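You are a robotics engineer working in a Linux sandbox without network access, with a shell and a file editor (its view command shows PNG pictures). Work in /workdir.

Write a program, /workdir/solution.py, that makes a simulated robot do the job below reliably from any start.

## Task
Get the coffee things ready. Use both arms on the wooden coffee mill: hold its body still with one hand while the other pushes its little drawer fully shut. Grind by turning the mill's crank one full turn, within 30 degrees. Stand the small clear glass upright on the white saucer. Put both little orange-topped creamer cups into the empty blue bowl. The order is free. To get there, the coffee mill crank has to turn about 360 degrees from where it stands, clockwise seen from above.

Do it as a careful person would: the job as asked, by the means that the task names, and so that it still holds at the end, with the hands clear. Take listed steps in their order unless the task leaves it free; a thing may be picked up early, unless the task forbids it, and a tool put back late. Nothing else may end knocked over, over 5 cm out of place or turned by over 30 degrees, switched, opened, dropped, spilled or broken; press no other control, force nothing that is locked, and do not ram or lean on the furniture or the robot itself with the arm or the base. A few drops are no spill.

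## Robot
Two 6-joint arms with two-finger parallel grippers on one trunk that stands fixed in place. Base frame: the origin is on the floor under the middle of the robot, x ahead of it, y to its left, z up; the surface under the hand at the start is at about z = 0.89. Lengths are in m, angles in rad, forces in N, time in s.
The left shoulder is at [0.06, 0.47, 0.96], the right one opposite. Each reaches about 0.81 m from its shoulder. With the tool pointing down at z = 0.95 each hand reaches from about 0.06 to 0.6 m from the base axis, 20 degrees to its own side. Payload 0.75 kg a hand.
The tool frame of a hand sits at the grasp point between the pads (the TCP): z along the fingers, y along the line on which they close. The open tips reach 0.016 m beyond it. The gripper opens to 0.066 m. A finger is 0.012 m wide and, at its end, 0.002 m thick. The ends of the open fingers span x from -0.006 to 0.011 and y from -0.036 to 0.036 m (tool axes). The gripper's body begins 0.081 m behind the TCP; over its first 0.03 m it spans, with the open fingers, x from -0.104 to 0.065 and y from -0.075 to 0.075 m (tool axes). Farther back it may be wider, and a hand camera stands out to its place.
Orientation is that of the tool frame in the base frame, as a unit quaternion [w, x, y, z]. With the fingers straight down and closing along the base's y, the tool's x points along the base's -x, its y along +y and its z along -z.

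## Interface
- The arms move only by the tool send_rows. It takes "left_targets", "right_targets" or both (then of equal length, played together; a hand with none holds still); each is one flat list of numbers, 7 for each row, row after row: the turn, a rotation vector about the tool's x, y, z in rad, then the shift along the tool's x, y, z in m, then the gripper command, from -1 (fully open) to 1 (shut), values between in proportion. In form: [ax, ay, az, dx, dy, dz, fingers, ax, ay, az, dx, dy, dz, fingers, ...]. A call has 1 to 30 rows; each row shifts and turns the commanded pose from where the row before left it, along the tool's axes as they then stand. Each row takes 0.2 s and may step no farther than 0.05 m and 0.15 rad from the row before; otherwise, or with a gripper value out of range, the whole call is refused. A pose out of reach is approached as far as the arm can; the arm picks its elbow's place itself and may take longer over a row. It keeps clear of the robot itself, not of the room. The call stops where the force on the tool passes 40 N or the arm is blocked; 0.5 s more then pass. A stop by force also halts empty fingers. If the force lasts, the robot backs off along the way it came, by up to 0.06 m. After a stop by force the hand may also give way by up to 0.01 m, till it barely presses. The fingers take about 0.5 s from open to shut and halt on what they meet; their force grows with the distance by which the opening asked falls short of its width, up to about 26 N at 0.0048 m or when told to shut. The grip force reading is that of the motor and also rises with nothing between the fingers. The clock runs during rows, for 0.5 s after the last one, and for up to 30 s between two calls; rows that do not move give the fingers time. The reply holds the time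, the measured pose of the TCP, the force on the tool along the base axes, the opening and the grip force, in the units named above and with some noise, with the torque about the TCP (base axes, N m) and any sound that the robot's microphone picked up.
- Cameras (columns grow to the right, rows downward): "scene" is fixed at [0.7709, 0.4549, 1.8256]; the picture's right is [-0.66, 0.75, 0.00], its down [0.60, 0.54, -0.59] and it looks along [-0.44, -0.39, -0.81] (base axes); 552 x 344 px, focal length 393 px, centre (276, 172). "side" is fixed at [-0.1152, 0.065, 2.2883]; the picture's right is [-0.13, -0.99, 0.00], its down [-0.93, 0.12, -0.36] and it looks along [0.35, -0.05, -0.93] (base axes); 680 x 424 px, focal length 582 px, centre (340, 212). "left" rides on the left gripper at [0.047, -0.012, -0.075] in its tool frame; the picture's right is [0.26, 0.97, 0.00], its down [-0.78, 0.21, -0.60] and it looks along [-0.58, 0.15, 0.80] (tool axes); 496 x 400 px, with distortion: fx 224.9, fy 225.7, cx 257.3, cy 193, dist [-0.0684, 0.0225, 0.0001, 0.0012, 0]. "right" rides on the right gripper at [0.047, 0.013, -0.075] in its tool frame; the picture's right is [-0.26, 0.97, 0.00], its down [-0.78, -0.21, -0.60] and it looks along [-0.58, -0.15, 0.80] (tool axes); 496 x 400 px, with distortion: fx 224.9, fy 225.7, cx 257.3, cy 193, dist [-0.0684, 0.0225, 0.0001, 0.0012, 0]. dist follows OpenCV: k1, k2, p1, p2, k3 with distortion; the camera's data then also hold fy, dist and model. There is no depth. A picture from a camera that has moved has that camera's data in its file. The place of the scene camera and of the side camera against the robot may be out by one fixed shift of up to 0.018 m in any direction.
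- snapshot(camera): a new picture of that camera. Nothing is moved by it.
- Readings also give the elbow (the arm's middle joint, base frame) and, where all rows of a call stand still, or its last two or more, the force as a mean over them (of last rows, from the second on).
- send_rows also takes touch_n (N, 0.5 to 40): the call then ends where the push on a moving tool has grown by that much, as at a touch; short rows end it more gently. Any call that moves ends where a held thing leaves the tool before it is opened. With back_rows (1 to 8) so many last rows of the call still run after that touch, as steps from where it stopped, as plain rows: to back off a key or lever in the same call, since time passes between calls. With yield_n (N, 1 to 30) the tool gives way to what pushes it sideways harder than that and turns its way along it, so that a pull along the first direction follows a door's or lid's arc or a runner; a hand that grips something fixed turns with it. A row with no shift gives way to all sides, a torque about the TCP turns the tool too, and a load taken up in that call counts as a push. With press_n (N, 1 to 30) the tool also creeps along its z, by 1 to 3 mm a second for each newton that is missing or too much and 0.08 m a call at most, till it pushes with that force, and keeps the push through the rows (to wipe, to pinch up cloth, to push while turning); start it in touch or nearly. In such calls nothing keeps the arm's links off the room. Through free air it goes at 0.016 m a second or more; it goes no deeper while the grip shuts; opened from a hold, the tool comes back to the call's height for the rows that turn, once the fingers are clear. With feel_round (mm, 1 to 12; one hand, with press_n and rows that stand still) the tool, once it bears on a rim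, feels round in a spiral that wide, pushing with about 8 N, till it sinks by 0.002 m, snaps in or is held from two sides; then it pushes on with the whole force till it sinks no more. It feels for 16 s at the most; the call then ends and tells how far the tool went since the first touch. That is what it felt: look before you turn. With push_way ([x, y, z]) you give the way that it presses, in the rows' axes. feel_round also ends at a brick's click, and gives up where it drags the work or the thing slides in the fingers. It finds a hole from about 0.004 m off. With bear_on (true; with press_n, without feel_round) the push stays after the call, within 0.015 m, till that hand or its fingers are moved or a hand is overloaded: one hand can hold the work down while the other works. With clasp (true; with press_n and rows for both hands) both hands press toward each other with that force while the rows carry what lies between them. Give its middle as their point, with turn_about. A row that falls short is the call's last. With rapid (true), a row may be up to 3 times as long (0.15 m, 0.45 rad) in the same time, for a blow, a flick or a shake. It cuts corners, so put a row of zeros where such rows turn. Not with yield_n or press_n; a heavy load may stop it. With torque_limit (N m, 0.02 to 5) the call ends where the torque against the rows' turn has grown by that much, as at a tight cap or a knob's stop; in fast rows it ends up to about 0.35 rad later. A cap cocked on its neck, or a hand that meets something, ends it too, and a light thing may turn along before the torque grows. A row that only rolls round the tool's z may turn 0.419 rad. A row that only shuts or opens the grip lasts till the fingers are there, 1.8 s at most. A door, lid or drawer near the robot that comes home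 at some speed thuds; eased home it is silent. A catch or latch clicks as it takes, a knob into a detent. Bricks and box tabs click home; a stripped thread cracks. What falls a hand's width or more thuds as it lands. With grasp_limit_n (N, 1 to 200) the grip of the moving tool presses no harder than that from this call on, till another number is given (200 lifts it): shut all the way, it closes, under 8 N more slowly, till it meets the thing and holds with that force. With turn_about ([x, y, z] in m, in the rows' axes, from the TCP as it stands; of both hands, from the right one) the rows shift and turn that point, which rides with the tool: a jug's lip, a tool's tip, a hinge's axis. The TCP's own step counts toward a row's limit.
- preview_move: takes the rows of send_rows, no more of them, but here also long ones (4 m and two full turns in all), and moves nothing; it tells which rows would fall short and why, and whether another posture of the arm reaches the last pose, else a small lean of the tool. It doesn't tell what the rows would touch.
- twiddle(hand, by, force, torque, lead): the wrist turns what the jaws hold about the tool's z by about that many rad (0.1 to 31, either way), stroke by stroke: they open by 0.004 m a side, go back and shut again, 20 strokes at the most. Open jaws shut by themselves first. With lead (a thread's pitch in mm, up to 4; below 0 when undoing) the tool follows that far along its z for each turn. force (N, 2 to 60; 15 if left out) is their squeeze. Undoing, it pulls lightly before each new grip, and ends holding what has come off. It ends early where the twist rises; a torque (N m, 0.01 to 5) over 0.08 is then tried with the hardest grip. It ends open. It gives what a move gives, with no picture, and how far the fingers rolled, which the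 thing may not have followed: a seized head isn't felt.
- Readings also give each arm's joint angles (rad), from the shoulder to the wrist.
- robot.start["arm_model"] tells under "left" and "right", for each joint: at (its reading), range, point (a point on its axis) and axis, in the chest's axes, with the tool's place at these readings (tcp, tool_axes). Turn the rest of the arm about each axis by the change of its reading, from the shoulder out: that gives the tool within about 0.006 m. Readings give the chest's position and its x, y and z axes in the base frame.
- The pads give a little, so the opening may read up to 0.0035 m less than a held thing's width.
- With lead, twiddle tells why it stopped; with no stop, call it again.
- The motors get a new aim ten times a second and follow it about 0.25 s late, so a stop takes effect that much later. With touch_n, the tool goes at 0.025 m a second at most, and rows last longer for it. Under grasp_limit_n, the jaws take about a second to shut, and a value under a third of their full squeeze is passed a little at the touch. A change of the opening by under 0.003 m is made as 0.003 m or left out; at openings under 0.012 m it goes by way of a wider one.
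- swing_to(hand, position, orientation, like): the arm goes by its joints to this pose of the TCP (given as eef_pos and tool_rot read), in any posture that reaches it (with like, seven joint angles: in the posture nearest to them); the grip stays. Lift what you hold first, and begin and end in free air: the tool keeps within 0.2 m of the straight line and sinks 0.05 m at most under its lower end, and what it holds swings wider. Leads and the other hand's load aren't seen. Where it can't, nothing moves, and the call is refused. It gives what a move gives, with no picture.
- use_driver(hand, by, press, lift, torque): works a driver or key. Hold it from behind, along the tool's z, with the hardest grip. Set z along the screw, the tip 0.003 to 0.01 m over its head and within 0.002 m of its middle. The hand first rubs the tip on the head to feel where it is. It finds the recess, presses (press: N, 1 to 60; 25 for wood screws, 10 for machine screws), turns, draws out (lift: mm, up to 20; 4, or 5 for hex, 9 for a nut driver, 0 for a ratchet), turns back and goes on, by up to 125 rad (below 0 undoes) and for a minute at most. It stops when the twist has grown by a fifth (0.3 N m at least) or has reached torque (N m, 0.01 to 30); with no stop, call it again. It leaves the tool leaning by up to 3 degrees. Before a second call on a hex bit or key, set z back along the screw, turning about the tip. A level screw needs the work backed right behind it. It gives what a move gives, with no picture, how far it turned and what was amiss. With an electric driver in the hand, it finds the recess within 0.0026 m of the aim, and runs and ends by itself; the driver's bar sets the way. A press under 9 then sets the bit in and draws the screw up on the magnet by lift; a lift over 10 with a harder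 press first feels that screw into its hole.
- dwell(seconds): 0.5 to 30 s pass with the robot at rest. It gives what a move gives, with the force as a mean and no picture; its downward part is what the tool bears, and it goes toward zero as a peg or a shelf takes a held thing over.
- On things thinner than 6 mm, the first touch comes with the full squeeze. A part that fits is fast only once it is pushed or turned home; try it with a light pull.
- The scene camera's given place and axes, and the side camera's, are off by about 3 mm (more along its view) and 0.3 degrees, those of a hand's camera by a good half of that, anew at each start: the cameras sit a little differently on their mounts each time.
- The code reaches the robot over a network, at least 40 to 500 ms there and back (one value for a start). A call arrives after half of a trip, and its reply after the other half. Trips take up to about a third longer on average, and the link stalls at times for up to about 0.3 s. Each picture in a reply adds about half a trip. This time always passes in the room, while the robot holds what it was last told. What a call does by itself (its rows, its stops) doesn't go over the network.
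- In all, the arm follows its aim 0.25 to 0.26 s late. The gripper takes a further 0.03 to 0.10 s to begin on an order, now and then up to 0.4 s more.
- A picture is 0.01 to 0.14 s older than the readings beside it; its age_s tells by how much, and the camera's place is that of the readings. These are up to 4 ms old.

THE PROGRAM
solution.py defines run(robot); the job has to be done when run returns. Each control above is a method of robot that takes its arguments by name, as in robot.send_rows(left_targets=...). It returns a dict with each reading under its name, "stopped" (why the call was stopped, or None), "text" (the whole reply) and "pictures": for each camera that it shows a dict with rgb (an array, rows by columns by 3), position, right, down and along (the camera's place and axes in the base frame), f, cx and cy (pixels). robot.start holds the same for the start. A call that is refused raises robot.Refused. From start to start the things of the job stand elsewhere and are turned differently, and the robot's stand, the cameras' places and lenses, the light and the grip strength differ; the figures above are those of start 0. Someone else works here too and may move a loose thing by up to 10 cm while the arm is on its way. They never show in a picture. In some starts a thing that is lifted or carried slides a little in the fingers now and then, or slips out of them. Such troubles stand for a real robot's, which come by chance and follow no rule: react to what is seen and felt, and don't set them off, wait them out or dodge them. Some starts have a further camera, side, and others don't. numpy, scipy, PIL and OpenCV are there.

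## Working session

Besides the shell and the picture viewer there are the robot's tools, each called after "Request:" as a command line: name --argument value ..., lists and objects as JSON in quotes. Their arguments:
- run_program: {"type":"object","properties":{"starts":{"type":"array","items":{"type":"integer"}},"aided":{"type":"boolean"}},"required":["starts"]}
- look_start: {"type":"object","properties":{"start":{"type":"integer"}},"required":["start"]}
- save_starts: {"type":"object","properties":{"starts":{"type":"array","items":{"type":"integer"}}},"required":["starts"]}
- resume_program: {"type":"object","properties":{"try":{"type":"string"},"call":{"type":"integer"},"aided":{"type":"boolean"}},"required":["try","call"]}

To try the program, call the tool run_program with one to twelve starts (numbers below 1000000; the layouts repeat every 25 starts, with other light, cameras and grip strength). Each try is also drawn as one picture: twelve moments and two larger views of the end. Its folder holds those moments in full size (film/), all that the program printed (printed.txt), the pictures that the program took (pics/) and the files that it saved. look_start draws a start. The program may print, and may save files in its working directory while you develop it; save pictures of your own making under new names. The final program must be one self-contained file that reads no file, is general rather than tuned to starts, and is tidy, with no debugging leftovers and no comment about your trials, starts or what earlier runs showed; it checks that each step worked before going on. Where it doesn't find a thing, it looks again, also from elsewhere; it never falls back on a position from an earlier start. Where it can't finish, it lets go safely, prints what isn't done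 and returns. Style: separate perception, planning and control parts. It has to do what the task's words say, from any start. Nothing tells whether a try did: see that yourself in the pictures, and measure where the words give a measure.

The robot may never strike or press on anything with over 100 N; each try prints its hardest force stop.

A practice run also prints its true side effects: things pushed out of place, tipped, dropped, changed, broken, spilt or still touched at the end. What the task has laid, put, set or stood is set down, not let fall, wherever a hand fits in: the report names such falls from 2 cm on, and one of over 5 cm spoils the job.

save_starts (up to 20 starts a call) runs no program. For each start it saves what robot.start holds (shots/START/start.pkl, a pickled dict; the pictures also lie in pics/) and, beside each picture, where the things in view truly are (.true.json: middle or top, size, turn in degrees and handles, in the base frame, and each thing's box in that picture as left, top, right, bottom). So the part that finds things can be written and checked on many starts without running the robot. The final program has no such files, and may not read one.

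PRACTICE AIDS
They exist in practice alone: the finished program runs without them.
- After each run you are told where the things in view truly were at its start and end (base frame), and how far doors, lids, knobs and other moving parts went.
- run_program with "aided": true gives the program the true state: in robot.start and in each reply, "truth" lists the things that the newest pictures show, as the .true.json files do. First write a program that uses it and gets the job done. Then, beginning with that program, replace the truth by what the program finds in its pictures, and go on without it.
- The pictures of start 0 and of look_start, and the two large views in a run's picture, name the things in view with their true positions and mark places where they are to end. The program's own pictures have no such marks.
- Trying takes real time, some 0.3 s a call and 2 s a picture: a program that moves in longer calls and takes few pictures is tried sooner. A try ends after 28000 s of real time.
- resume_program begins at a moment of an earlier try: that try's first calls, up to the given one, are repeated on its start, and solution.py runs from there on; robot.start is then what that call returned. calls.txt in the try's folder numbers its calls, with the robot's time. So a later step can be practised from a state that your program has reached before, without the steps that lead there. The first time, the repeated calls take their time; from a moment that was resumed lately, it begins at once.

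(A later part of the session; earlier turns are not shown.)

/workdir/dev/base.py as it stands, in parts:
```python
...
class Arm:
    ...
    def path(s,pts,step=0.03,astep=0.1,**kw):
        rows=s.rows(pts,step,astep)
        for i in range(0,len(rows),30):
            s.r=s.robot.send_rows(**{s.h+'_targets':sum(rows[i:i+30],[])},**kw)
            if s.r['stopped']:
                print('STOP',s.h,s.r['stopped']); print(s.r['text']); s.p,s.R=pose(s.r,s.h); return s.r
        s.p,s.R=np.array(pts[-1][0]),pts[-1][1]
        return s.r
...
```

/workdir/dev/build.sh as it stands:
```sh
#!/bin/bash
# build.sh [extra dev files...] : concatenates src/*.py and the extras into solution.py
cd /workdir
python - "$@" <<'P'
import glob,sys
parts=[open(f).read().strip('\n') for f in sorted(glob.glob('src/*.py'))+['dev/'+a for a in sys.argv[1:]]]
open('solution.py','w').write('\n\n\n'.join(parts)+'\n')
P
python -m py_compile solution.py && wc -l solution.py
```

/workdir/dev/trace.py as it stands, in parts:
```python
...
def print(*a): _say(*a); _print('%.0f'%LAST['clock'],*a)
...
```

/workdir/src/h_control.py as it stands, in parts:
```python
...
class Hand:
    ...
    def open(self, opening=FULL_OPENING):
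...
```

View /workdir/dev/m.png

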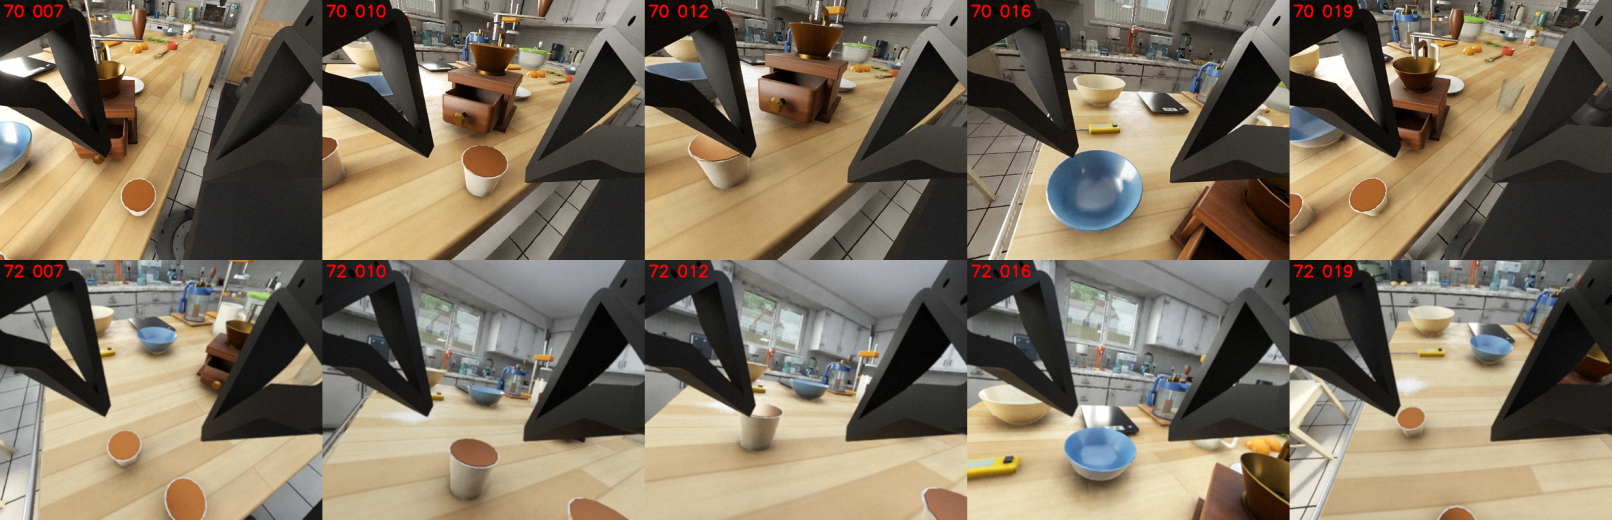

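```bash
cd /workdir && python - <<'P'
import glob,os,re
def segs(r):
    pics={int(os.path.basename(p)[:3]):os.path.basename(p)[4:-4] for p in glob.glob(f'runs/{r}/pics/*.png')}
    out=[];cur=[];t0=0
    for l in open(f'runs/{r}/calls.txt'):
        n,t,_,c=l.split()[:4]; n=int(n); t=float(t)
        if c=='snapshot': out.append((n,pics.get(n),round(t),cur)); cur=[]
        else: cur.append(round(t-t0,1))
        t0=t
    return out
a,b=segs('033_start80'),segs('034_start80')
for i in range(max(len(a),len(b))):
    x=a[i] if i<len(a) else None; y=b[i] if i<len(b) else None
    if not x or not y or len(x[3])!=len(y[3]): print(i,x,'\n   ',y)
P
cat runs/034_start80/trace.txt | cut -c1-110 | sed -n 18,45p
```

```text
22 (87, None, 142, [2.0, 1.0, 0.9, 1.4, 1.4, 1.4, 1.3, 1.4, 1.4, 1.3, 1.3, 1.4, 2.7, 1.4, 3.7]) 
    (86, None, 137, [1.9, 1.2, 1.4, 1.4, 1.4, 1.3, 1.4, 1.3, 1.4, 1.4, 1.3, 2.0, 1.4, 3.3])
31 (146, None, 242, [1.3, 0.9, 1.2, 3.0, 5.7, 1.7, 1.4, 1.2, 1.6, 2.1]) 
    (143, None, 233, [1.2, 0.9, 1.0, 1.2, 3.0, 5.6, 2.0, 2.4])
33 (152, None, 248, [1.1, 1.4, 1.4]) 
    (151, None, 242, [1.1, 1.0, 0.9, 1.4, 1.4])
34 (160, None, 263, [1.1, 0.9, 1.2, 2.7, 5.6, 1.1, 2.2]) 
    (157, None, 256, [1.5, 3.0, 5.6, 2.0, 2.1])
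36 (168, None, 272, [1.5, 1.0, 1.0, 1.1, 1.4]) 
    (163, None, 264, [1.6, 1.4, 1.3])
37 (177, None, 290, [1.3, 1.0, 1.0, 1.3, 2.9, 5.6, 1.3, 2.4]) 
    (171, 'right', 279, [1.4, 0.9, 1.1, 3.2, 5.5, 1.2, 1.9])
39 (184, None, 299, [1.3, 1.0, 1.4, 1.3]) 
    (179, None, 290, [1.3, 1.0, 1.0, 1.1, 1.4])
40 (192, 'right', 312, [1.1, 1.0, 1.1, 2.8, 3.9, 1.2, 2.4]) 
    (186, None, 302, [1.2, 1.3, 2.8, 4.0, 1.1, 2.1])
42 (198, 'right', 320, [1.2, 1.3, 1.4]) 
    (193, 'right', 312, [1.2, 1.0, 1.4, 1.4])
45 (213, None, 344, [1.1, 0.9, 0.9, 1.2, 1.4]) 
    (207, None, 334, [1.3, 1.0, 1.1, 1.3])
54 (258, None, 413, [2.4, 1.1, 1.5, 1.4, 1.3, 1.3, 1.4, 1.4, 1.3, 1.4, 1.3, 1.4, 1.4, 1.1, 2.8, 1.8]) 
    (251, None, 400, [2.4, 1.2, 1.3, 1.4, 1.4, 1.4, 1.4, 1.4, 1.3, 1.4, 1.3, 1.4, 1.2, 2.7, 1.9])
  94 #16 inbowl 0.95 [[-23, 5], [21, -9]]
  94 #16 inbowl 0.94 [[-17, 5], [25, -9]]
  97 #17 glass [[1, 2, 5]]
 101 #18 mill ([11, -15, -9], 'yaw 119 dr 59.5/60.0')
 107 #19 mill ([4, -5, -8], 'yaw 121 dr 59.5/60.0')
 110 #20 crank 1/-0
 115 #21 mill ahead ([-2, -5, 11], 'yaw 122')
 130 #21 press True 10 lag 6
 132 #21 shut right 0.009 tilt 65 z 120
 137 #22 mill ahead ([0, 2, 1], 'yaw 121')
 157 #22 press True 16 lag 5
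 170 #23 mill ([11, -12, -9], 'yaw 119 dr -0.5/0.0')
 177 #24 mill ([1, 0, -2], 'yaw 123 dr -0.5/0.0')
 180 #25 crank 359/-0
 184 #26 knob ([-6, -2, 2], 'cr 1/-0')
 189 #27 knob ([-2, -2, 0], 'cr 0/-0')
 195 #27 shut right 0.0227 tilt 39 z 225
 205 #28 knob ([2, -6, -6], 'cr 57/62')
 209 #29 knob ([-1, 12, 4], 'cr 64/62')
 215 #30 knob ([-2, 1, 3], 'cr 64/62')
 223 #30 shut right 0.0225 tilt 54 z 234
 233 #31 knob ([-8, -10, -9], 'cr 123/116')
 236 #32 knob ([-7, 2, -1], 'cr 117/116')
 242 #33 knob ([2, -1, 1], 'cr 118/116')
 246 #33 shut right 0.0227 tilt 60 z 230
 256 #34 knob ([1, -4, -11], 'cr 178/162')
 259 #35 knob ([-11, 13, -7], 'cr 165/162')
 263 #36 knob ([6, 2, -7], 'cr 168/162')
```

```bash
cd /workdir && dev/build.sh && cmp solution.py dev/final_v1.py && echo same
```

```text
1875 solution.py
same
```

Request:
run_program --starts '[109,1034,2011,3022,4003,5016,6007,7024,8017,9006,10023,11013]'

```text
start 109: the program ran to its end; ended at 370 s after 255 calls; force stops 0; side effects: none; picture: runs/035_start109/film.png
truly, at the start (base frame, m): hand coffee mill middle [0.582, -0.1, 0.981], turned -150.0 degrees; coffee mill drawer middle [0.548, -0.041, 0.924], slid to 0.06 (shut 0.0, open 0.08); coffee mill crank middle [0.532, -0.129, 1.103], turned to -0.0 degrees (shut 0.0, open 360.0); small glass middle [0.461, -0.257, 0.935], turned -9.0 degrees; saucer middle [0.64, -0.386, 0.902], turned 85.0 degrees; creamer cup middle [0.643, 0.271, 0.911], turned -86.0 degrees; cereal bowl middle [0.689, 0.128, 0.92], turned -129.0 degrees; creamer cup middle [0.462, 0.076, 0.911], turned -154.0 degrees; basting brush middle [0.615, -0.586, 0.897], turned 90.0 degrees
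truly, at the end (base frame, m): hand coffee mill middle [0.582, -0.1, 0.981], turned -150.0 degrees; coffee mill drawer middle [0.578, -0.093, 0.924], slid to 0.0 (shut 0.0, open 0.08); coffee mill crank middle [0.537, -0.135, 1.103], turned to 352.5 degrees (shut 0.0, open 360.0); small glass middle [0.641, -0.386, 0.94], turned -14.0 degrees; saucer middle [0.64, -0.386, 0.902], turned 85.0 degrees; creamer cup middle [0.703, 0.118, 0.919], turned -113.0 degrees; cereal bowl middle [0.689, 0.128, 0.92], turned -127.0 degrees; creamer cup middle [0.666, 0.144, 0.927], turned 175.0 degrees; basting brush middle [0.615, -0.586, 0.897], turned 90.0 degrees
truly, parts that move: coffee mill drawer slides from 0 (shut) to 80 (open) mm: 60 at the start, -0 to 60 on the way, 0 at the end; coffee mill crank turns from 0 (shut) to 360 (open) degrees: -0 at the start, -1.2 to 352.5 on the way, 352.5 at the end; thermometer button slides from 0 (shut) to 4 (open) mm: -0 at the start, -0 to -0 on the way, -0 at the end; kitchen scale tare button slides from 0 (shut) to 2 (open) mm: -0 at the start, -0 to -0 on the way, -0 at the end; churn paddle turns from 0 (shut) to 360 (open) degrees: -0 at the start, -0 to -0 on the way, -0 at the end
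Setback: the creamer cup is no longer in front of the hand

start 1034: the program ran to its end; ended at 361 s after 248 calls; force stops 0; side effects: none; picture: runs/035_start1034/film.png
truly, at the start (base frame, m): hand coffee mill middle [0.582, -0.1, 0.981], turned -150.0 degrees; coffee mill drawer middle [0.548, -0.041, 0.924], slid to 0.06 (shut 0.0, open 0.08); coffee mill crank middle [0.532, -0.129, 1.103], turned to -0.0 degrees (shut 0.0, open 360.0); small glass middle [0.461, -0.257, 0.935], turned -9.0 degrees; saucer middle [0.64, -0.386, 0.902], turned 85.0 degrees; creamer cup middle [0.643, 0.271, 0.911], turned -86.0 degrees; cereal bowl middle [0.689, 0.128, 0.92], turned -129.0 degrees; creamer cup middle [0.462, 0.076, 0.911], turned -154.0 degrees; basting brush middle [0.615, -0.586, 0.897], turned 90.0 degrees
truly, at the end (base frame, m): hand coffee mill middle [0.583, -0.101, 0.981], turned -150.0 degrees; coffee mill drawer middle [0.579, -0.094, 0.924], slid to 0.0 (shut 0.0, open 0.08); coffee mill crank middle [0.536, -0.133, 1.103], turned to 355.7 degrees (shut 0.0, open 360.0); small glass middle [0.643, -0.386, 0.94], turned -28.0 degrees; saucer middle [0.64, -0.386, 0.902], turned 85.0 degrees; creamer cup middle [0.705, 0.119, 0.92], turned -79.0 degrees; cereal bowl middle [0.689, 0.128, 0.92], turned -129.0 degrees; creamer cup middle [0.668, 0.141, 0.928], turned -126.0 degrees; basting brush middle [0.615, -0.586, 0.897], turned 90.0 degrees
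truly, parts that move: coffee mill drawer slides from 0 (shut) to 80 (open) mm: 60 at the start, -0 to 60 on the way, 0 at the end; coffee mill crank turns from 0 (shut) to 360 (open) degrees: -0 at the start, -0.6 to 355.7 on the way, 355.7 at the end; thermometer button slides from 0 (shut) to 4 (open) mm: -0 at the start, -0 to -0 on the way, -0 at the end; kitchen scale tare button slides from 0 (shut) to 2 (open) mm: -0 at the start, -0 to -0 on the way, -0 at the end; butter churn lid turns from 0 (shut) to 100 (open) degrees: -0 at the start, -0 to -0 on the way, -0 at the end; churn paddle turns from 0 (shut) to 360 (open) degrees: -0 at the start, -0 to -0 on the way, -0 at the end

start 2011: the program ran to its end; ended at 389 s after 271 calls; force stops 0; side effects: none; picture: runs/035_start2011/film.png
truly, at the start (base frame, m): hand coffee mill middle [0.549, -0.05, 0.981], turned -150.0 degrees; coffee mill drawer middle [0.515, 0.009, 0.924], slid to 0.06 (shut 0.0, open 0.08); coffee mill crank middle [0.499, -0.079, 1.103], turned to -0.0 degrees (shut 0.0, open 360.0); small glass middle [0.427, -0.251, 0.935], turned 56.0 degrees; saucer middle [0.626, -0.267, 0.902], turned 174.0 degrees; creamer cup middle [0.647, 0.324, 0.911], turned -63.0 degrees; cereal bowl middle [0.738, 0.152, 0.92], turned -178.0 degrees; creamer cup middle [0.405, 0.307, 0.911], turned -29.0 degrees; basting brush middle [0.565, -0.536, 0.897], turned 90.0 degrees; oil dish middle [0.565, -0.71, 0.908], turned 90.0 degrees
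truly, at the end (base frame, m): hand coffee mill middle [0.549, -0.05, 0.981], turned -150.0 degrees; coffee mill drawer middle [0.545, -0.043, 0.924], slid to 0.0 (shut 0.0, open 0.08); coffee mill crank middle [0.506, -0.087, 1.103], turned to 349.3 degrees (shut 0.0, open 360.0); small glass middle [0.624, -0.267, 0.94], turned 61.0 degrees; saucer middle [0.626, -0.267, 0.902], turned 174.0 degrees; creamer cup middle [0.712, 0.165, 0.929], turned -123.0 degrees; cereal bowl middle [0.738, 0.152, 0.92], turned -177.0 degrees; creamer cup middle [0.754, 0.146, 0.919], turned -86.0 degrees; basting brush middle [0.565, -0.536, 0.897], turned 90.0 degrees; oil dish middle [0.565, -0.71, 0.908], turned 90.0 degrees
truly, parts that move: coffee mill drawer slides from 0 (shut) to 80 (open) mm: 60 at the start, -0 to 60 on the way, 0 at the end; coffee mill crank turns from 0 (shut) to 360 (open) degrees: -0 at the start, -1.8 to 349.3 on the way, 349.3 at the end; thermometer button slides from 0 (shut) to 4 (open) mm: -0 at the start, -0 to -0 on the way, -0 at the end; kitchen scale tare button slides from 0 (shut) to 2 (open) mm: -0 at the start, -0 to -0 on the way, -0 at the end; churn paddle turns from 0 (shut) to 360 (open) degrees: -0 at the start, -0 to -0 on the way, -0 at the end; butter churn lid turns from 0 (shut) to 100 (open) degrees: -0 at the start, -0 to -0 on the way, -0 at the end; butter churn crank turns from 0 (shut) to 360 (open) degrees: -0 at the start, -0 to -0 on the way, -0 at the end
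Setback: the creamer cup is no longer in front of the hand

start 3022: the program ran to its end; ended at 366 s after 245 calls; force stops 0; side effects: none; picture: runs/035_start3022/film.png
truly, at the start (base frame, m): hand coffee mill middle [0.532, 0.05, 0.981], turned -150.0 degrees; coffee mill drawer middle [0.498, 0.109, 0.924], slid to 0.06 (shut 0.0, open 0.08); coffee mill crank middle [0.482, 0.021, 1.103], turned to -0.0 degrees (shut 0.0, open 360.0); small glass middle [0.396, -0.156, 0.935], turned -156.0 degrees; saucer middle [0.599, -0.157, 0.902], turned -106.0 degrees; creamer cup middle [0.407, 0.413, 0.911], turned 66.0 degrees; cereal bowl middle [0.748, 0.189, 0.92], turned -28.0 degrees; creamer cup middle [0.305, 0.367, 0.911], turned 85.0 degrees; basting brush middle [0.565, -0.436, 0.897], turned 90.0 degrees; oil dish middle [0.565, -0.61, 0.908], turned 90.0 degrees
truly, at the end (base frame, m): hand coffee mill middle [0.532, 0.05, 0.981], turned -150.0 degrees; coffee mill drawer middle [0.528, 0.057, 0.924], slid to 0.0 (shut 0.0, open 0.08); coffee mill crank middle [0.483, 0.019, 1.103], turned to 357.7 degrees (shut 0.0, open 360.0); small glass middle [0.6, -0.159, 0.94], turned -166.0 degrees; saucer middle [0.599, -0.157, 0.902], turned -106.0 degrees; creamer cup middle [0.762, 0.181, 0.918], turned 125.0 degrees; cereal bowl middle [0.747, 0.189, 0.92], turned -29.0 degrees; creamer cup middle [0.722, 0.202, 0.928], turned 38.0 degrees; basting brush middle [0.565, -0.436, 0.897], turned 90.0 degrees; oil dish middle [0.565, -0.61, 0.908], turned 90.0 degrees
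truly, parts that move: coffee mill drawer slides from 0 (shut) to 80 (open) mm: 60 at the start, -0 to 60 on the way, 0 at the end; coffee mill crank turns from 0 (shut) to 360 (open) degrees: -0 at the start, -0.8 to 357.7 on the way, 357.7 at the end; thermometer button slides from 0 (shut) to 4 (open) mm: -0 at the start, -0 to -0 on the way, -0 at the end; kitchen scale tare button slides from 0 (shut) to 2 (open) mm: -0 at the start, -0 to -0 on the way, -0 at the end; churn paddle turns from 0 (shut) to 360 (open) degrees: -0 at the start, -0 to -0 on the way, -0 at the end

start 4003: the program ran to its end; ended at 406 s after 276 calls; force stops 0; side effects: none; picture: runs/035_start4003/film.png
truly, at the start (base frame, m): hand coffee mill middle [0.556, 0.05, 0.981], turned -150.0 degrees; coffee mill drawer middle [0.522, 0.109, 0.924], slid to 0.06 (shut 0.0, open 0.08); coffee mill crank middle [0.506, 0.021, 1.103], turned to -0.0 degrees (shut 0.0, open 360.0); small glass middle [0.345, -0.152, 0.935], turned 170.0 degrees; saucer middle [0.56, -0.215, 0.902], turned -162.0 degrees; creamer cup middle [0.536, 0.297, 0.911], turned 1.0 degrees; cereal bowl middle [0.757, 0.234, 0.92], turned 171.0 degrees; creamer cup middle [0.464, 0.237, 0.911], turned 168.0 degrees; basting brush middle [0.565, -0.436, 0.897], turned 90.0 degrees; coffee mill hopper middle [0.556, 0.05, 1.011], turned 90.0 degrees; oil dish middle [0.565, -0.61, 0.908], turned 90.0 degrees
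truly, at the end (base frame, m): hand coffee mill middle [0.556, 0.05, 0.981], turned -150.0 degrees; coffee mill drawer middle [0.552, 0.057, 0.924], slid to 0.0 (shut 0.0, open 0.08); coffee mill crank middle [0.516, 0.01, 1.103], turned to 345.4 degrees (shut 0.0, open 360.0); small glass middle [0.56, -0.217, 0.94], turned 148.0 degrees; saucer middle [0.56, -0.215, 0.902], turned -162.0 degrees; creamer cup middle [0.773, 0.23, 0.918], turned 24.0 degrees; cereal bowl middle [0.757, 0.234, 0.92], turned 171.0 degrees; creamer cup middle [0.729, 0.24, 0.928], turned 155.0 degrees; basting brush middle [0.565, -0.436, 0.897], turned 90.0 degrees; oil dish middle [0.565, -0.61, 0.908], turned 90.0 degrees
truly, parts that move: coffee mill drawer slides from 0 (shut) to 80 (open) mm: 60 at the start, -0 to 60 on the way, 0 at the end; coffee mill crank turns from 0 (shut) to 360 (open) degrees: -0 at the start, -1.4 to 345.4 on the way, 345.4 at the end; thermometer button slides from 0 (shut) to 4 (open) mm: -0 at the start, -0 to -0 on the way, -0 at the end; kitchen scale tare button slides from 0 (shut) to 2 (open) mm: -0 at the start, -0 to -0 on the way, -0 at the end; churn paddle turns from 0 (shut) to 360 (open) degrees: -0 at the start, -0 to -0 on the way, -0 at the end; butter churn lid turns from 0 (shut) to 100 (open) degrees: -0 at the start, -0 to -0 on the way, -0 at the end; butter churn crank turns from 0 (shut) to 360 (open) degrees: -0 at the start, -0 to -0 on the way, -0 at the end
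Setback: the creamer cup is no longer in front of the hand

start 5016: the program ran to its end; ended at 355 s after 250 calls; force stops 0; side effects: none; picture: runs/035_start5016/film.png
truly, at the start (base frame, m): hand coffee mill middle [0.412, -0.05, 0.981], turned -150.0 degrees; coffee mill drawer middle [0.378, 0.009, 0.924], slid to 0.06 (shut 0.0, open 0.08); coffee mill crank middle [0.362, -0.079, 1.103], turned to -0.0 degrees (shut 0.0, open 360.0); small glass middle [0.313, -0.211, 0.935], turned -31.0 degrees; saucer middle [0.469, -0.274, 0.902], turned -114.0 degrees; creamer cup middle [0.386, 0.137, 0.911], turned 110.0 degrees; cereal bowl middle [0.66, 0.068, 0.92], turned -44.0 degrees; creamer cup middle [0.29, 0.141, 0.911], turned 70.0 degrees; basting brush middle [0.565, -0.536, 0.897], turned 90.0 degrees; oil dish middle [0.565, -0.71, 0.908], turned 90.0 degrees
truly, at the end (base frame, m): hand coffee mill middle [0.414, -0.051, 0.981], turned -149.0 degrees; coffee mill drawer middle [0.41, -0.044, 0.924], slid to 0.0 (shut 0.0, open 0.08); coffee mill crank middle [0.369, -0.086, 1.103], turned to 352.7 degrees (shut 0.0, open 360.0); small glass middle [0.482, -0.268, 0.94], turned -46.0 degrees; saucer middle [0.469, -0.273, 0.902], turned -113.0 degrees; creamer cup middle [0.673, 0.056, 0.919], turned 128.0 degrees; cereal bowl middle [0.659, 0.068, 0.92], turned -46.0 degrees; creamer cup middle [0.638, 0.081, 0.928], turned 118.0 degrees; basting brush middle [0.565, -0.536, 0.897], turned 90.0 degrees; oil dish middle [0.565, -0.71, 0.908], turned 90.0 degrees
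truly, parts that move: coffee mill drawer slides from 0 (shut) to 80 (open) mm: 60 at the start, -0 to 60 on the way, 0 at the end; coffee mill crank turns from 0 (shut) to 360 (open) degrees: -0 at the start, -0.5 to 352.7 on the way, 352.7 at the end; thermometer button slides from 0 (shut) to 4 (open) mm: -0 at the start, -0 to -0 on the way, -0 at the end; kitchen scale tare button slides from 0 (shut) to 2 (open) mm: -0 at the start, -0 to -0 on the way, -0 at the end

start 6007: the program ran to its end; ended at 401 s after 248 calls; force stops 0; side effects: none; picture: runs/035_start6007/film.png
truly, at the start (base frame, m): hand coffee mill middle [0.402, -0.1, 0.981], turned -150.0 degrees; coffee mill drawer middle [0.368, -0.041, 0.924], slid to 0.06 (shut 0.0, open 0.08); coffee mill crank middle [0.352, -0.129, 1.103], turned to -0.0 degrees (shut 0.0, open 360.0); small glass middle [0.33, -0.38, 0.935], turned 171.0 degrees; saucer middle [0.502, -0.3, 0.902], turned -90.0 degrees; creamer cup middle [0.332, 0.246, 0.911], turned 109.0 degrees; cereal bowl middle [0.628, -0.015, 0.92], turned 15.0 degrees; creamer cup middle [0.288, 0.104, 0.911], turned 8.0 degrees; basting brush middle [0.565, -0.586, 0.897], turned 90.0 degrees; coffee mill hopper middle [0.402, -0.1, 1.011], turned 90.0 degrees; cream jug middle [0.646, -0.35, 0.955], turned -90.0 degrees
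truly, at the end (base frame, m): hand coffee mill middle [0.404, -0.099, 0.981], turned -149.0 degrees; coffee mill drawer middle [0.4, -0.092, 0.924], slid to 0.0 (shut 0.0, open 0.08); coffee mill crank middle [0.358, -0.132, 1.103], turned to 355.0 degrees (shut 0.0, open 360.0); small glass middle [0.503, -0.3, 0.94], turned -171.0 degrees; saucer middle [0.502, -0.3, 0.902], turned -90.0 degrees; creamer cup middle [0.64, -0.026, 0.919], turned 113.0 degrees; cereal bowl middle [0.628, -0.015, 0.92], turned 15.0 degrees; creamer cup middle [0.604, 0.0, 0.929], turned 60.0 degrees; basting brush middle [0.565, -0.586, 0.897], turned 90.0 degrees; coffee mill hopper middle [0.404, -0.099, 1.011], turned 92.0 degrees; cream jug middle [0.646, -0.35, 0.955], turned -90.0 degrees
truly, parts that move: coffee mill drawer slides from 0 (shut) to 80 (open) mm: 60 at the start, -0 to 60 on the way, 0 at the end; coffee mill crank turns from 0 (shut) to 360 (open) degrees: -0 at the start, -2.3 to 355 on the way, 355 at the end; thermometer button slides from 0 (shut) to 4 (open) mm: -0 at the start, -0 to -0 on the way, -0 at the end; kitchen scale tare button slides from 0 (shut) to 2 (open) mm: -0 at the start, -0 to -0 on the way, -0 at the end

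start 7024: the program ran to its end; ended at 371 s after 262 calls; force stops 0; side effects: none; picture: runs/035_start7024/film.png
truly, at the start (base frame, m): hand coffee mill middle [0.45, 0.006, 0.981], turned -150.0 degrees; coffee mill drawer middle [0.416, 0.065, 0.924], slid to 0.06 (shut 0.0, open 0.08); coffee mill crank middle [0.4, -0.023, 1.103], turned to -0.0 degrees (shut 0.0, open 360.0); small glass middle [0.44, -0.372, 0.935], turned -84.0 degrees; saucer middle [0.483, -0.2, 0.902], turned 127.0 degrees; creamer cup middle [0.283, 0.367, 0.911], turned 134.0 degrees; cereal bowl middle [0.665, 0.097, 0.92], turned 65.0 degrees; creamer cup middle [0.38, 0.281, 0.911], turned 179.0 degrees; basting brush middle [0.565, -0.536, 0.897], turned 90.0 degrees; oil dish middle [0.565, -0.71, 0.908], turned 90.0 degrees
truly, at the end (base frame, m): hand coffee mill middle [0.451, 0.005, 0.981], turned -150.0 degrees; coffee mill drawer middle [0.447, 0.012, 0.924], slid to 0.0001 (shut 0.0, open 0.08); coffee mill crank middle [0.402, -0.024, 1.103], turned to 359.8 degrees (shut 0.0, open 360.0); small glass middle [0.484, -0.199, 0.94], turned -66.0 degrees; saucer middle [0.483, -0.2, 0.902], turned 127.0 degrees; creamer cup middle [0.638, 0.111, 0.927], turned -180.0 degrees; cereal bowl middle [0.663, 0.098, 0.92], turned 61.0 degrees; creamer cup middle [0.678, 0.088, 0.919], turned 138.0 degrees; basting brush middle [0.565, -0.536, 0.897], turned 90.0 degrees; oil dish middle [0.565, -0.71, 0.908], turned 90.0 degrees
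truly, parts that move: coffee mill drawer slides from 0 (shut) to 80 (open) mm: 60 at the start, -0 to 60 on the way, 0.1 at the end; coffee mill crank turns from 0 (shut) to 360 (open) degrees: -0 at the start, -0.4 to 359.8 on the way, 359.8 at the end; thermometer button slides from 0 (shut) to 4 (open) mm: -0 at the start, -0 to -0 on the way, -0 at the end; kitchen scale tare button slides from 0 (shut) to 2 (open) mm: -0 at the start, -0 to -0 on the way, -0 at the end

start 8017: the program ran to its end; ended at 416 s after 267 calls; force stops 0; side effects: none; picture: runs/035_start8017/film.png
truly, at the start (base frame, m): hand coffee mill middle [0.45, -0.012, 0.981], turned -150.0 degrees; coffee mill drawer middle [0.416, 0.047, 0.924], slid to 0.06 (shut 0.0, open 0.08); coffee mill crank middle [0.4, -0.041, 1.103], turned to -0.0 degrees (shut 0.0, open 360.0); small glass middle [0.328, -0.203, 0.935], turned 88.0 degrees; saucer middle [0.52, -0.3, 0.902], turned 76.0 degrees; creamer cup middle [0.553, 0.281, 0.911], turned -66.0 degrees; cereal bowl middle [0.693, 0.081, 0.92], turned 70.0 degrees; creamer cup middle [0.314, 0.152, 0.911], turned -67.0 degrees; basting brush middle [0.565, -0.536, 0.897], turned 90.0 degrees; oil dish middle [0.565, -0.71, 0.908], turned 90.0 degrees
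truly, at the end (base frame, m): hand coffee mill middle [0.452, -0.013, 0.981], turned -150.0 degrees; coffee mill drawer middle [0.448, -0.006, 0.924], slid to 0.0 (shut 0.0, open 0.08); coffee mill crank middle [0.403, -0.043, 1.103], turned to 358.7 degrees (shut 0.0, open 360.0); small glass middle [0.519, -0.3, 0.94], turned 13.0 degrees; saucer middle [0.52, -0.3, 0.902], turned 76.0 degrees; creamer cup middle [0.665, 0.094, 0.929], turned -56.0 degrees; cereal bowl middle [0.692, 0.082, 0.92], turned 68.0 degrees; creamer cup middle [0.706, 0.074, 0.918], turned -77.0 degrees; basting brush middle [0.565, -0.536, 0.897], turned 90.0 degrees; oil dish middle [0.565, -0.71, 0.908], turned 90.0 degrees
truly, parts that move: coffee mill drawer slides from 0 (shut) to 80 (open) mm: 60 at the start, -0 to 60 on the way, 0 at the end; coffee mill crank turns from 0 (shut) to 360 (open) degrees: -0 at the start, -0.9 to 358.7 on the way, 358.7 at the end; thermometer button slides from 0 (shut) to 4 (open) mm: -0 at the start, -0 to -0 on the way, -0 at the end; kitchen scale tare button slides from 0 (shut) to 2 (open) mm: -0 at the start, -0 to -0 on the way, -0 at the end
Setback: the glass is no longer in front of the hand

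start 9006: the program ran to its end; ended at 416 s after 258 calls; force stops 0; side effects: none; picture: runs/035_start9006/film.png
truly, at the start (base frame, m): hand coffee mill middle [0.5, 0.037, 0.981], turned -150.0 degrees; coffee mill drawer middle [0.466, 0.096, 0.924], slid to 0.06 (shut 0.0, open 0.08); coffee mill crank middle [0.45, 0.008, 1.103], turned to -0.0 degrees (shut 0.0, open 360.0); small glass middle [0.487, -0.301, 0.935], turned 180.0 degrees; saucer middle [0.564, -0.186, 0.902], turned 92.0 degrees; creamer cup middle [0.568, 0.369, 0.911], turned 152.0 degrees; cereal bowl middle [0.741, 0.218, 0.92], turned 130.0 degrees; creamer cup middle [0.421, 0.419, 0.911], turned 60.0 degrees; oil dish middle [0.615, -0.56, 0.908], turned 90.0 degrees; basting brush middle [0.615, -0.386, 0.897], turned 90.0 degrees
truly, at the end (base frame, m): hand coffee mill middle [0.5, 0.036, 0.981], turned -150.0 degrees; coffee mill drawer middle [0.496, 0.043, 0.924], slid to 0.0 (shut 0.0, open 0.08); coffee mill crank middle [0.448, 0.012, 1.103], turned to 365.0 degrees (shut 0.0, open 360.0); small glass middle [0.564, -0.186, 0.94], turned -174.0 degrees; saucer middle [0.564, -0.186, 0.902], turned 92.0 degrees; creamer cup middle [0.756, 0.211, 0.919], turned 143.0 degrees; cereal bowl middle [0.741, 0.218, 0.92], turned 130.0 degrees; creamer cup middle [0.716, 0.232, 0.93], turned 53.0 degrees; oil dish middle [0.615, -0.56, 0.908], turned 90.0 degrees; basting brush middle [0.615, -0.386, 0.897], turned 90.0 degrees
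truly, parts that move: coffee mill drawer slides from 0 (shut) to 80 (open) mm: 60 at the start, -0 to 60 on the way, 0 at the end; coffee mill crank turns from 0 (shut) to 360 (open) degrees: -0 at the start, -0.9 to 365 on the way, 365 at the end; thermometer button slides from 0 (shut) to 4 (open) mm: -0 at the start, -0 to -0 on the way, -0 at the end; kitchen scale tare button slides from 0 (shut) to 2 (open) mm: -0 at the start, -0 to -0 on the way, -0 at the end

start 10023: the program ran to its end; ended at 388 s after 268 calls; force stops 0; side effects: none; picture: runs/035_start10023/film.png
truly, at the start (base frame, m): hand coffee mill middle [0.508, -0.05, 0.981], turned -150.0 degrees; coffee mill drawer middle [0.474, 0.009, 0.924], slid to 0.06 (shut 0.0, open 0.08); coffee mill crank middle [0.458, -0.079, 1.103], turned to -0.0 degrees (shut 0.0, open 360.0); small glass middle [0.495, -0.306, 0.935], turned 90.0 degrees; saucer middle [0.608, -0.25, 0.902], turned -90.0 degrees; creamer cup middle [0.447, 0.304, 0.911], turned 57.0 degrees; cereal bowl middle [0.746, 0.2, 0.92], turned 12.0 degrees; creamer cup middle [0.459, 0.121, 0.911], turned -172.0 degrees
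truly, at the end (base frame, m): hand coffee mill middle [0.506, -0.051, 0.981], turned -151.0 degrees; coffee mill drawer middle [0.502, -0.044, 0.924], slid to 0.0 (shut 0.0, open 0.08); coffee mill crank middle [0.46, -0.085, 1.103], turned to 352.9 degrees (shut 0.0, open 360.0); small glass middle [0.607, -0.244, 0.94], turned 91.0 degrees; saucer middle [0.608, -0.25, 0.902], turned -90.0 degrees; creamer cup middle [0.72, 0.214, 0.927], turned 91.0 degrees; cereal bowl middle [0.745, 0.201, 0.92], turned 16.0 degrees; creamer cup middle [0.761, 0.194, 0.919], turned -124.0 degrees
truly, parts that move: coffee mill drawer slides from 0 (shut) to 80 (open) mm: 60 at the start, -0 to 60 on the way, 0 at the end; coffee mill crank turns from 0 (shut) to 360 (open) degrees: -0 at the start, -0 to 352.9 on the way, 352.9 at the end; thermometer button slides from 0 (shut) to 4 (open) mm: -0 at the start, -0 to -0 on the way, -0 at the end; kitchen scale tare button slides from 0 (shut) to 2 (open) mm: -0 at the start, -0 to -0 on the way, -0 at the end

start 11013: the program ran to its end; ended at 415 s after 247 calls; force stops 0; side effects: none; picture: runs/035_start11013/film.png
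truly, at the start (base frame, m): hand coffee mill middle [0.45, -0.089, 0.981], turned -150.0 degrees; coffee mill drawer middle [0.416, -0.03, 0.924], slid to 0.06 (shut 0.0, open 0.08); coffee mill crank middle [0.4, -0.118, 1.103], turned to -0.0 degrees (shut 0.0, open 360.0); small glass middle [0.285, -0.358, 0.935], turned 56.0 degrees; saucer middle [0.498, -0.296, 0.902], turned 5.0 degrees; creamer cup middle [0.389, 0.182, 0.911], turned 11.0 degrees; cereal bowl middle [0.57, 0.144, 0.92], turned 101.0 degrees; creamer cup middle [0.296, 0.169, 0.911], turned 97.0 degrees; basting brush middle [0.565, -0.486, 0.897], turned 90.0 degrees; oil dish middle [0.565, -0.66, 0.908], turned 90.0 degrees; coffee mill hopper middle [0.45, -0.089, 1.011], turned 90.0 degrees
truly, at the end (base frame, m): hand coffee mill middle [0.452, -0.088, 0.981], turned -150.0 degrees; coffee mill drawer middle [0.448, -0.081, 0.924], slid to 0.0 (shut 0.0, open 0.08); coffee mill crank middle [0.4, -0.112, 1.103], turned to 366.1 degrees (shut 0.0, open 360.0); small glass middle [0.5, -0.301, 0.94], turned 92.0 degrees; saucer middle [0.498, -0.296, 0.902], turned 5.0 degrees; creamer cup middle [0.586, 0.133, 0.92], turned 7.0 degrees; cereal bowl middle [0.57, 0.144, 0.92], turned 101.0 degrees; creamer cup middle [0.551, 0.158, 0.925], turned 114.0 degrees; basting brush middle [0.565, -0.486, 0.897], turned 90.0 degrees; oil dish middle [0.565, -0.66, 0.908], turned 90.0 degrees; coffee mill hopper middle [0.452, -0.088, 1.011], turned 90.0 degrees
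truly, parts that move: coffee mill drawer slides from 0 (shut) to 80 (open) mm: 60 at the start, 0 to 60 on the way, 0 at the end; coffee mill crank turns from 0 (shut) to 360 (open) degrees: -0 at the start, -0.2 to 366.1 on the way, 366.1 at the end; thermometer button slides from 0 (shut) to 4 (open) mm: -0 at the start, -0 to -0 on the way, -0 at the end; kitchen scale tare button slides from 0 (shut) to 2 (open) mm: -0 at the start, -0 to -0 on the way, -0 at the end
```

```bash
cd /workdir && ls runs/035_start109/film | tr '\n' ' '; python - <<'P'
import cv2,numpy as np,glob,os
S=[109,1034,2011,3022,4003,5016,6007,7024,8017,9006,10023,11013]
ims=[]
for s in S:
    im=cv2.imread(sorted(glob.glob(f'runs/035_start{s}/film/*'))[-1])
    im=cv2.resize(im,(552,344)); cv2.putText(im,str(s),(5,25),0,.8,(0,0,255),2); ims.append(im)
cv2.imwrite('dev/m1.png',np.vstack([np.hstack(ims[i:i+3]) for i in range(0,12,3)]))
for s in (109,2011,4003,8017):
    print(s,[os.path.basename(p)[:-4] for p in sorted(glob.glob(f'runs/035_start{s}/pics/*.png')) if 'left' in p or 'right' in p])
P
cmp solution.py dev/final_v1.py && cmp solution.py runs/035_start109/solution.py && echo same
```

```text
00_0s.png 01_23s.png 02_46s.png 03_71s.png 04_90s.png 05_118s.png 06_139s.png 07_174s.png 08_206s.png 09_255s.png 10_301s.png 11_370s.png 109 ['000_left', '000_right', '005_left', '007_left', '010_left', '012_left', '016_left', '018_left', '020_left', '023_left', '025_left', '035_left', '047_left', '052_left', '055_left', '057_left', '067_left', '079_left', '084_right', '086_right', '089_right', '091_right', '095_right', '114_left', '137_right', '140_right', '142_right', '145_right', '151_right', '159_right', '161_right', '167_right', '175_right', '177_right', '181_right', '189_right', '192_right',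 '196_right', '204_right', '206_right', '212_right', '219_right', '221_right', '226_right', '235_right', '237_right', '241_right', '249_right', '252_right', '254_right', '256_right', '258_right', '260_right', '263_right', '271_right', '289_right']
2011 ['000_left', '000_right', '005_left', '007_left', '010_left', '012_left', '016_left', '018_left', '020_left', '023_left', '025_left', '035_left', '047_left', '052_left', '055_left', '057_left', '067_left', '079_left', '084_right', '086_right', '089_right', '091_right', '095_right', '113_left', '139_right', '141_right', '144_right', '147_right', '151_right', '159_right', '162_right', '168_right', '176_right', '181_left', '184_left', '188_left', '197_left', '199_left', '204_left', '211_left', '216_right', '219_right', '225_right', '233_right', '235_right', '241_right', '250_right', '253_right', '257_right', '267_right', '270_right', '272_right', '274_right', '276_right', '278_right', '280_right', '288_right', '305_right']
4003 ['000_left', '000_right', '006_left', '008_left', '011_left', '013_left', '017_left', '019_left', '021_left', '024_left', '026_left', '036_left', '048_left', '053_left', '056_left', '058_left', '068_left', '080_left', '085_right', '089_left', '093_right', '095_right', '099_right', '115_left', '141_left', '143_left', '146_left', '149_left', '153_left', '161_left', '164_left', '168_left', '176_left', '178_left', '182_left', '189_left', '191_left', '196_left', '204_left', '206_left', '210_left', '218_left', '222_right', '226_right', '231_right', '241_right', '243_right', '247_right', '256_right', '258_right', '262_right', '271_right', '274_right', '276_right', '278_right', '280_right', '282_right', '284_right', '293_right', '311_right']
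8017 ['000_left', '000_right', '005_left', '007_left', '010_left', '012_left', '025_left', '037_left', '042_left', '045_left', '047_left', '058_left', '070_left', '076_right', '079_right', '082_right', '084_right', '088_right', '104_left', '129_right', '132_right', '134_right', '137_right', '144_right', '154_right', '156_right', '163_right', '171_right', '173_right', '180_right', '188_right', '190_right', '196_right', '203_right', '205_right', '211_right', '219_right', '222_right', '228_right', '236_right', '238_right', '243_right', '251_right', '254_right', '256_right', '258_right', '260_right', '262_right', '266_right', '268_right', '273_right', '275_right', '277_right', '286_right', '303_right']
same
```

View /workdir/dev/m1.png

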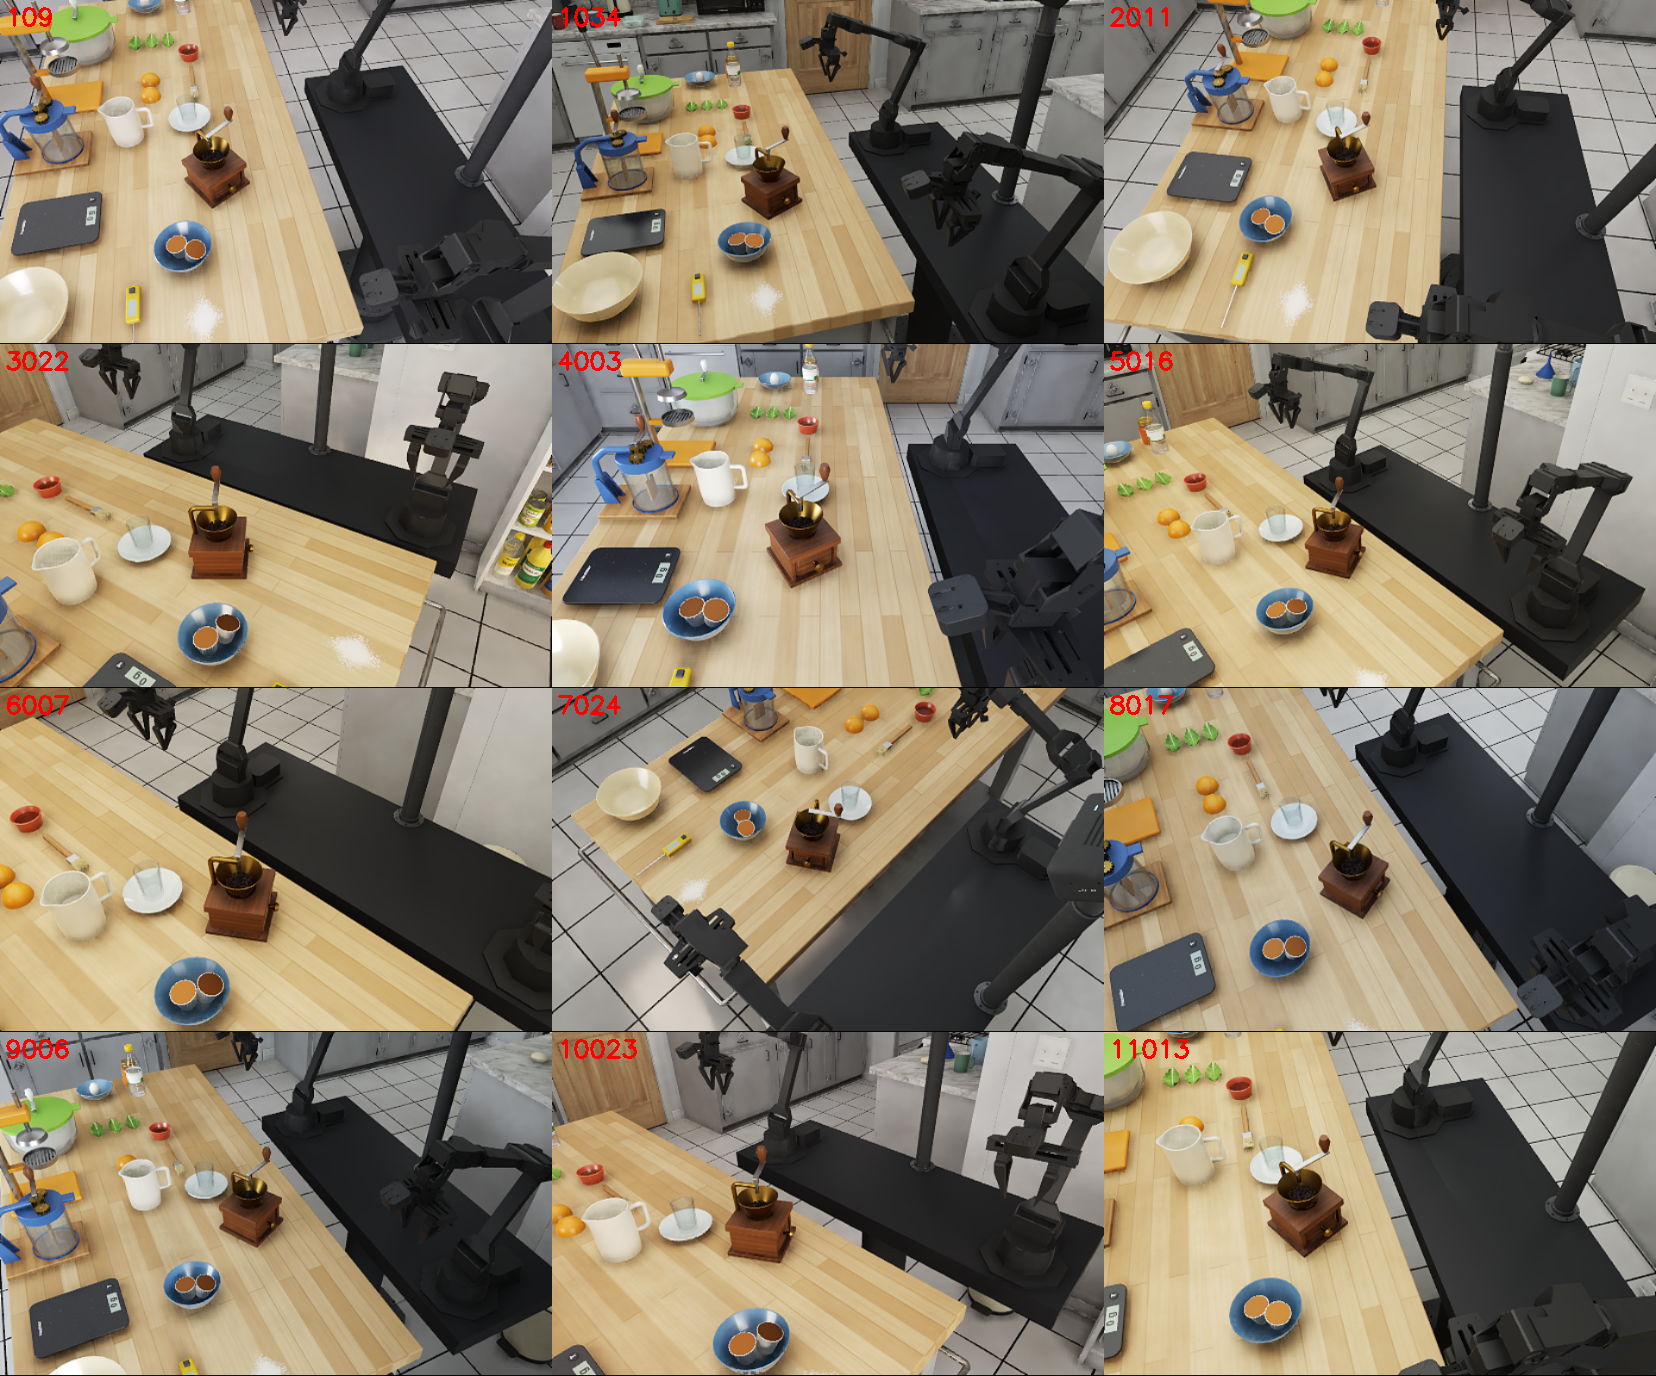

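```bash
cd /workdir && python - <<'P'
import cv2,numpy as np
sets=(('109',['010_left','012_left']),('2011',['010_left','012_left']),('4003',['011_left','013_left']),('8017',['260_right','262_right']))
ims=[]
for s,ns in sets:
    for n in ns:
        im=cv2.imread(f'runs/035_start{s}/pics/{n}.png')[::-1,::-1].copy(); cv2.putText(im,s+' '+n,(5,25),0,.8,(0,0,255),2); ims.append(im)
cv2.imwrite('dev/m.png',cv2.resize(np.vstack([np.hstack(ims[:4]),np.hstack(ims[4:])]),None,fx=.75,fy=.75,interpolation=cv2.INTER_AREA))
P
cat runs/03[235]_start*/printed.txt | sort | uniq -c
```

```text
      5 Setback: the creamer cup is no longer in front of the hand
      1 Setback: the glass is no longer in front of the hand
```

View /workdir/dev/m.png

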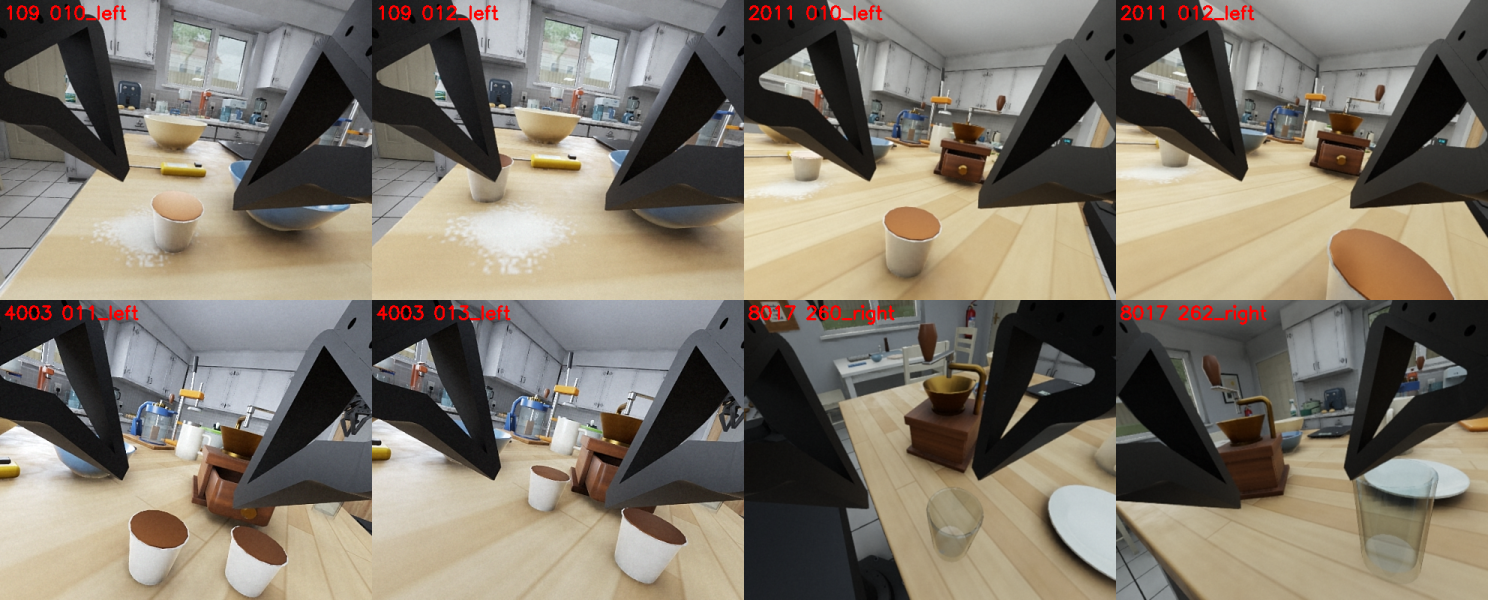

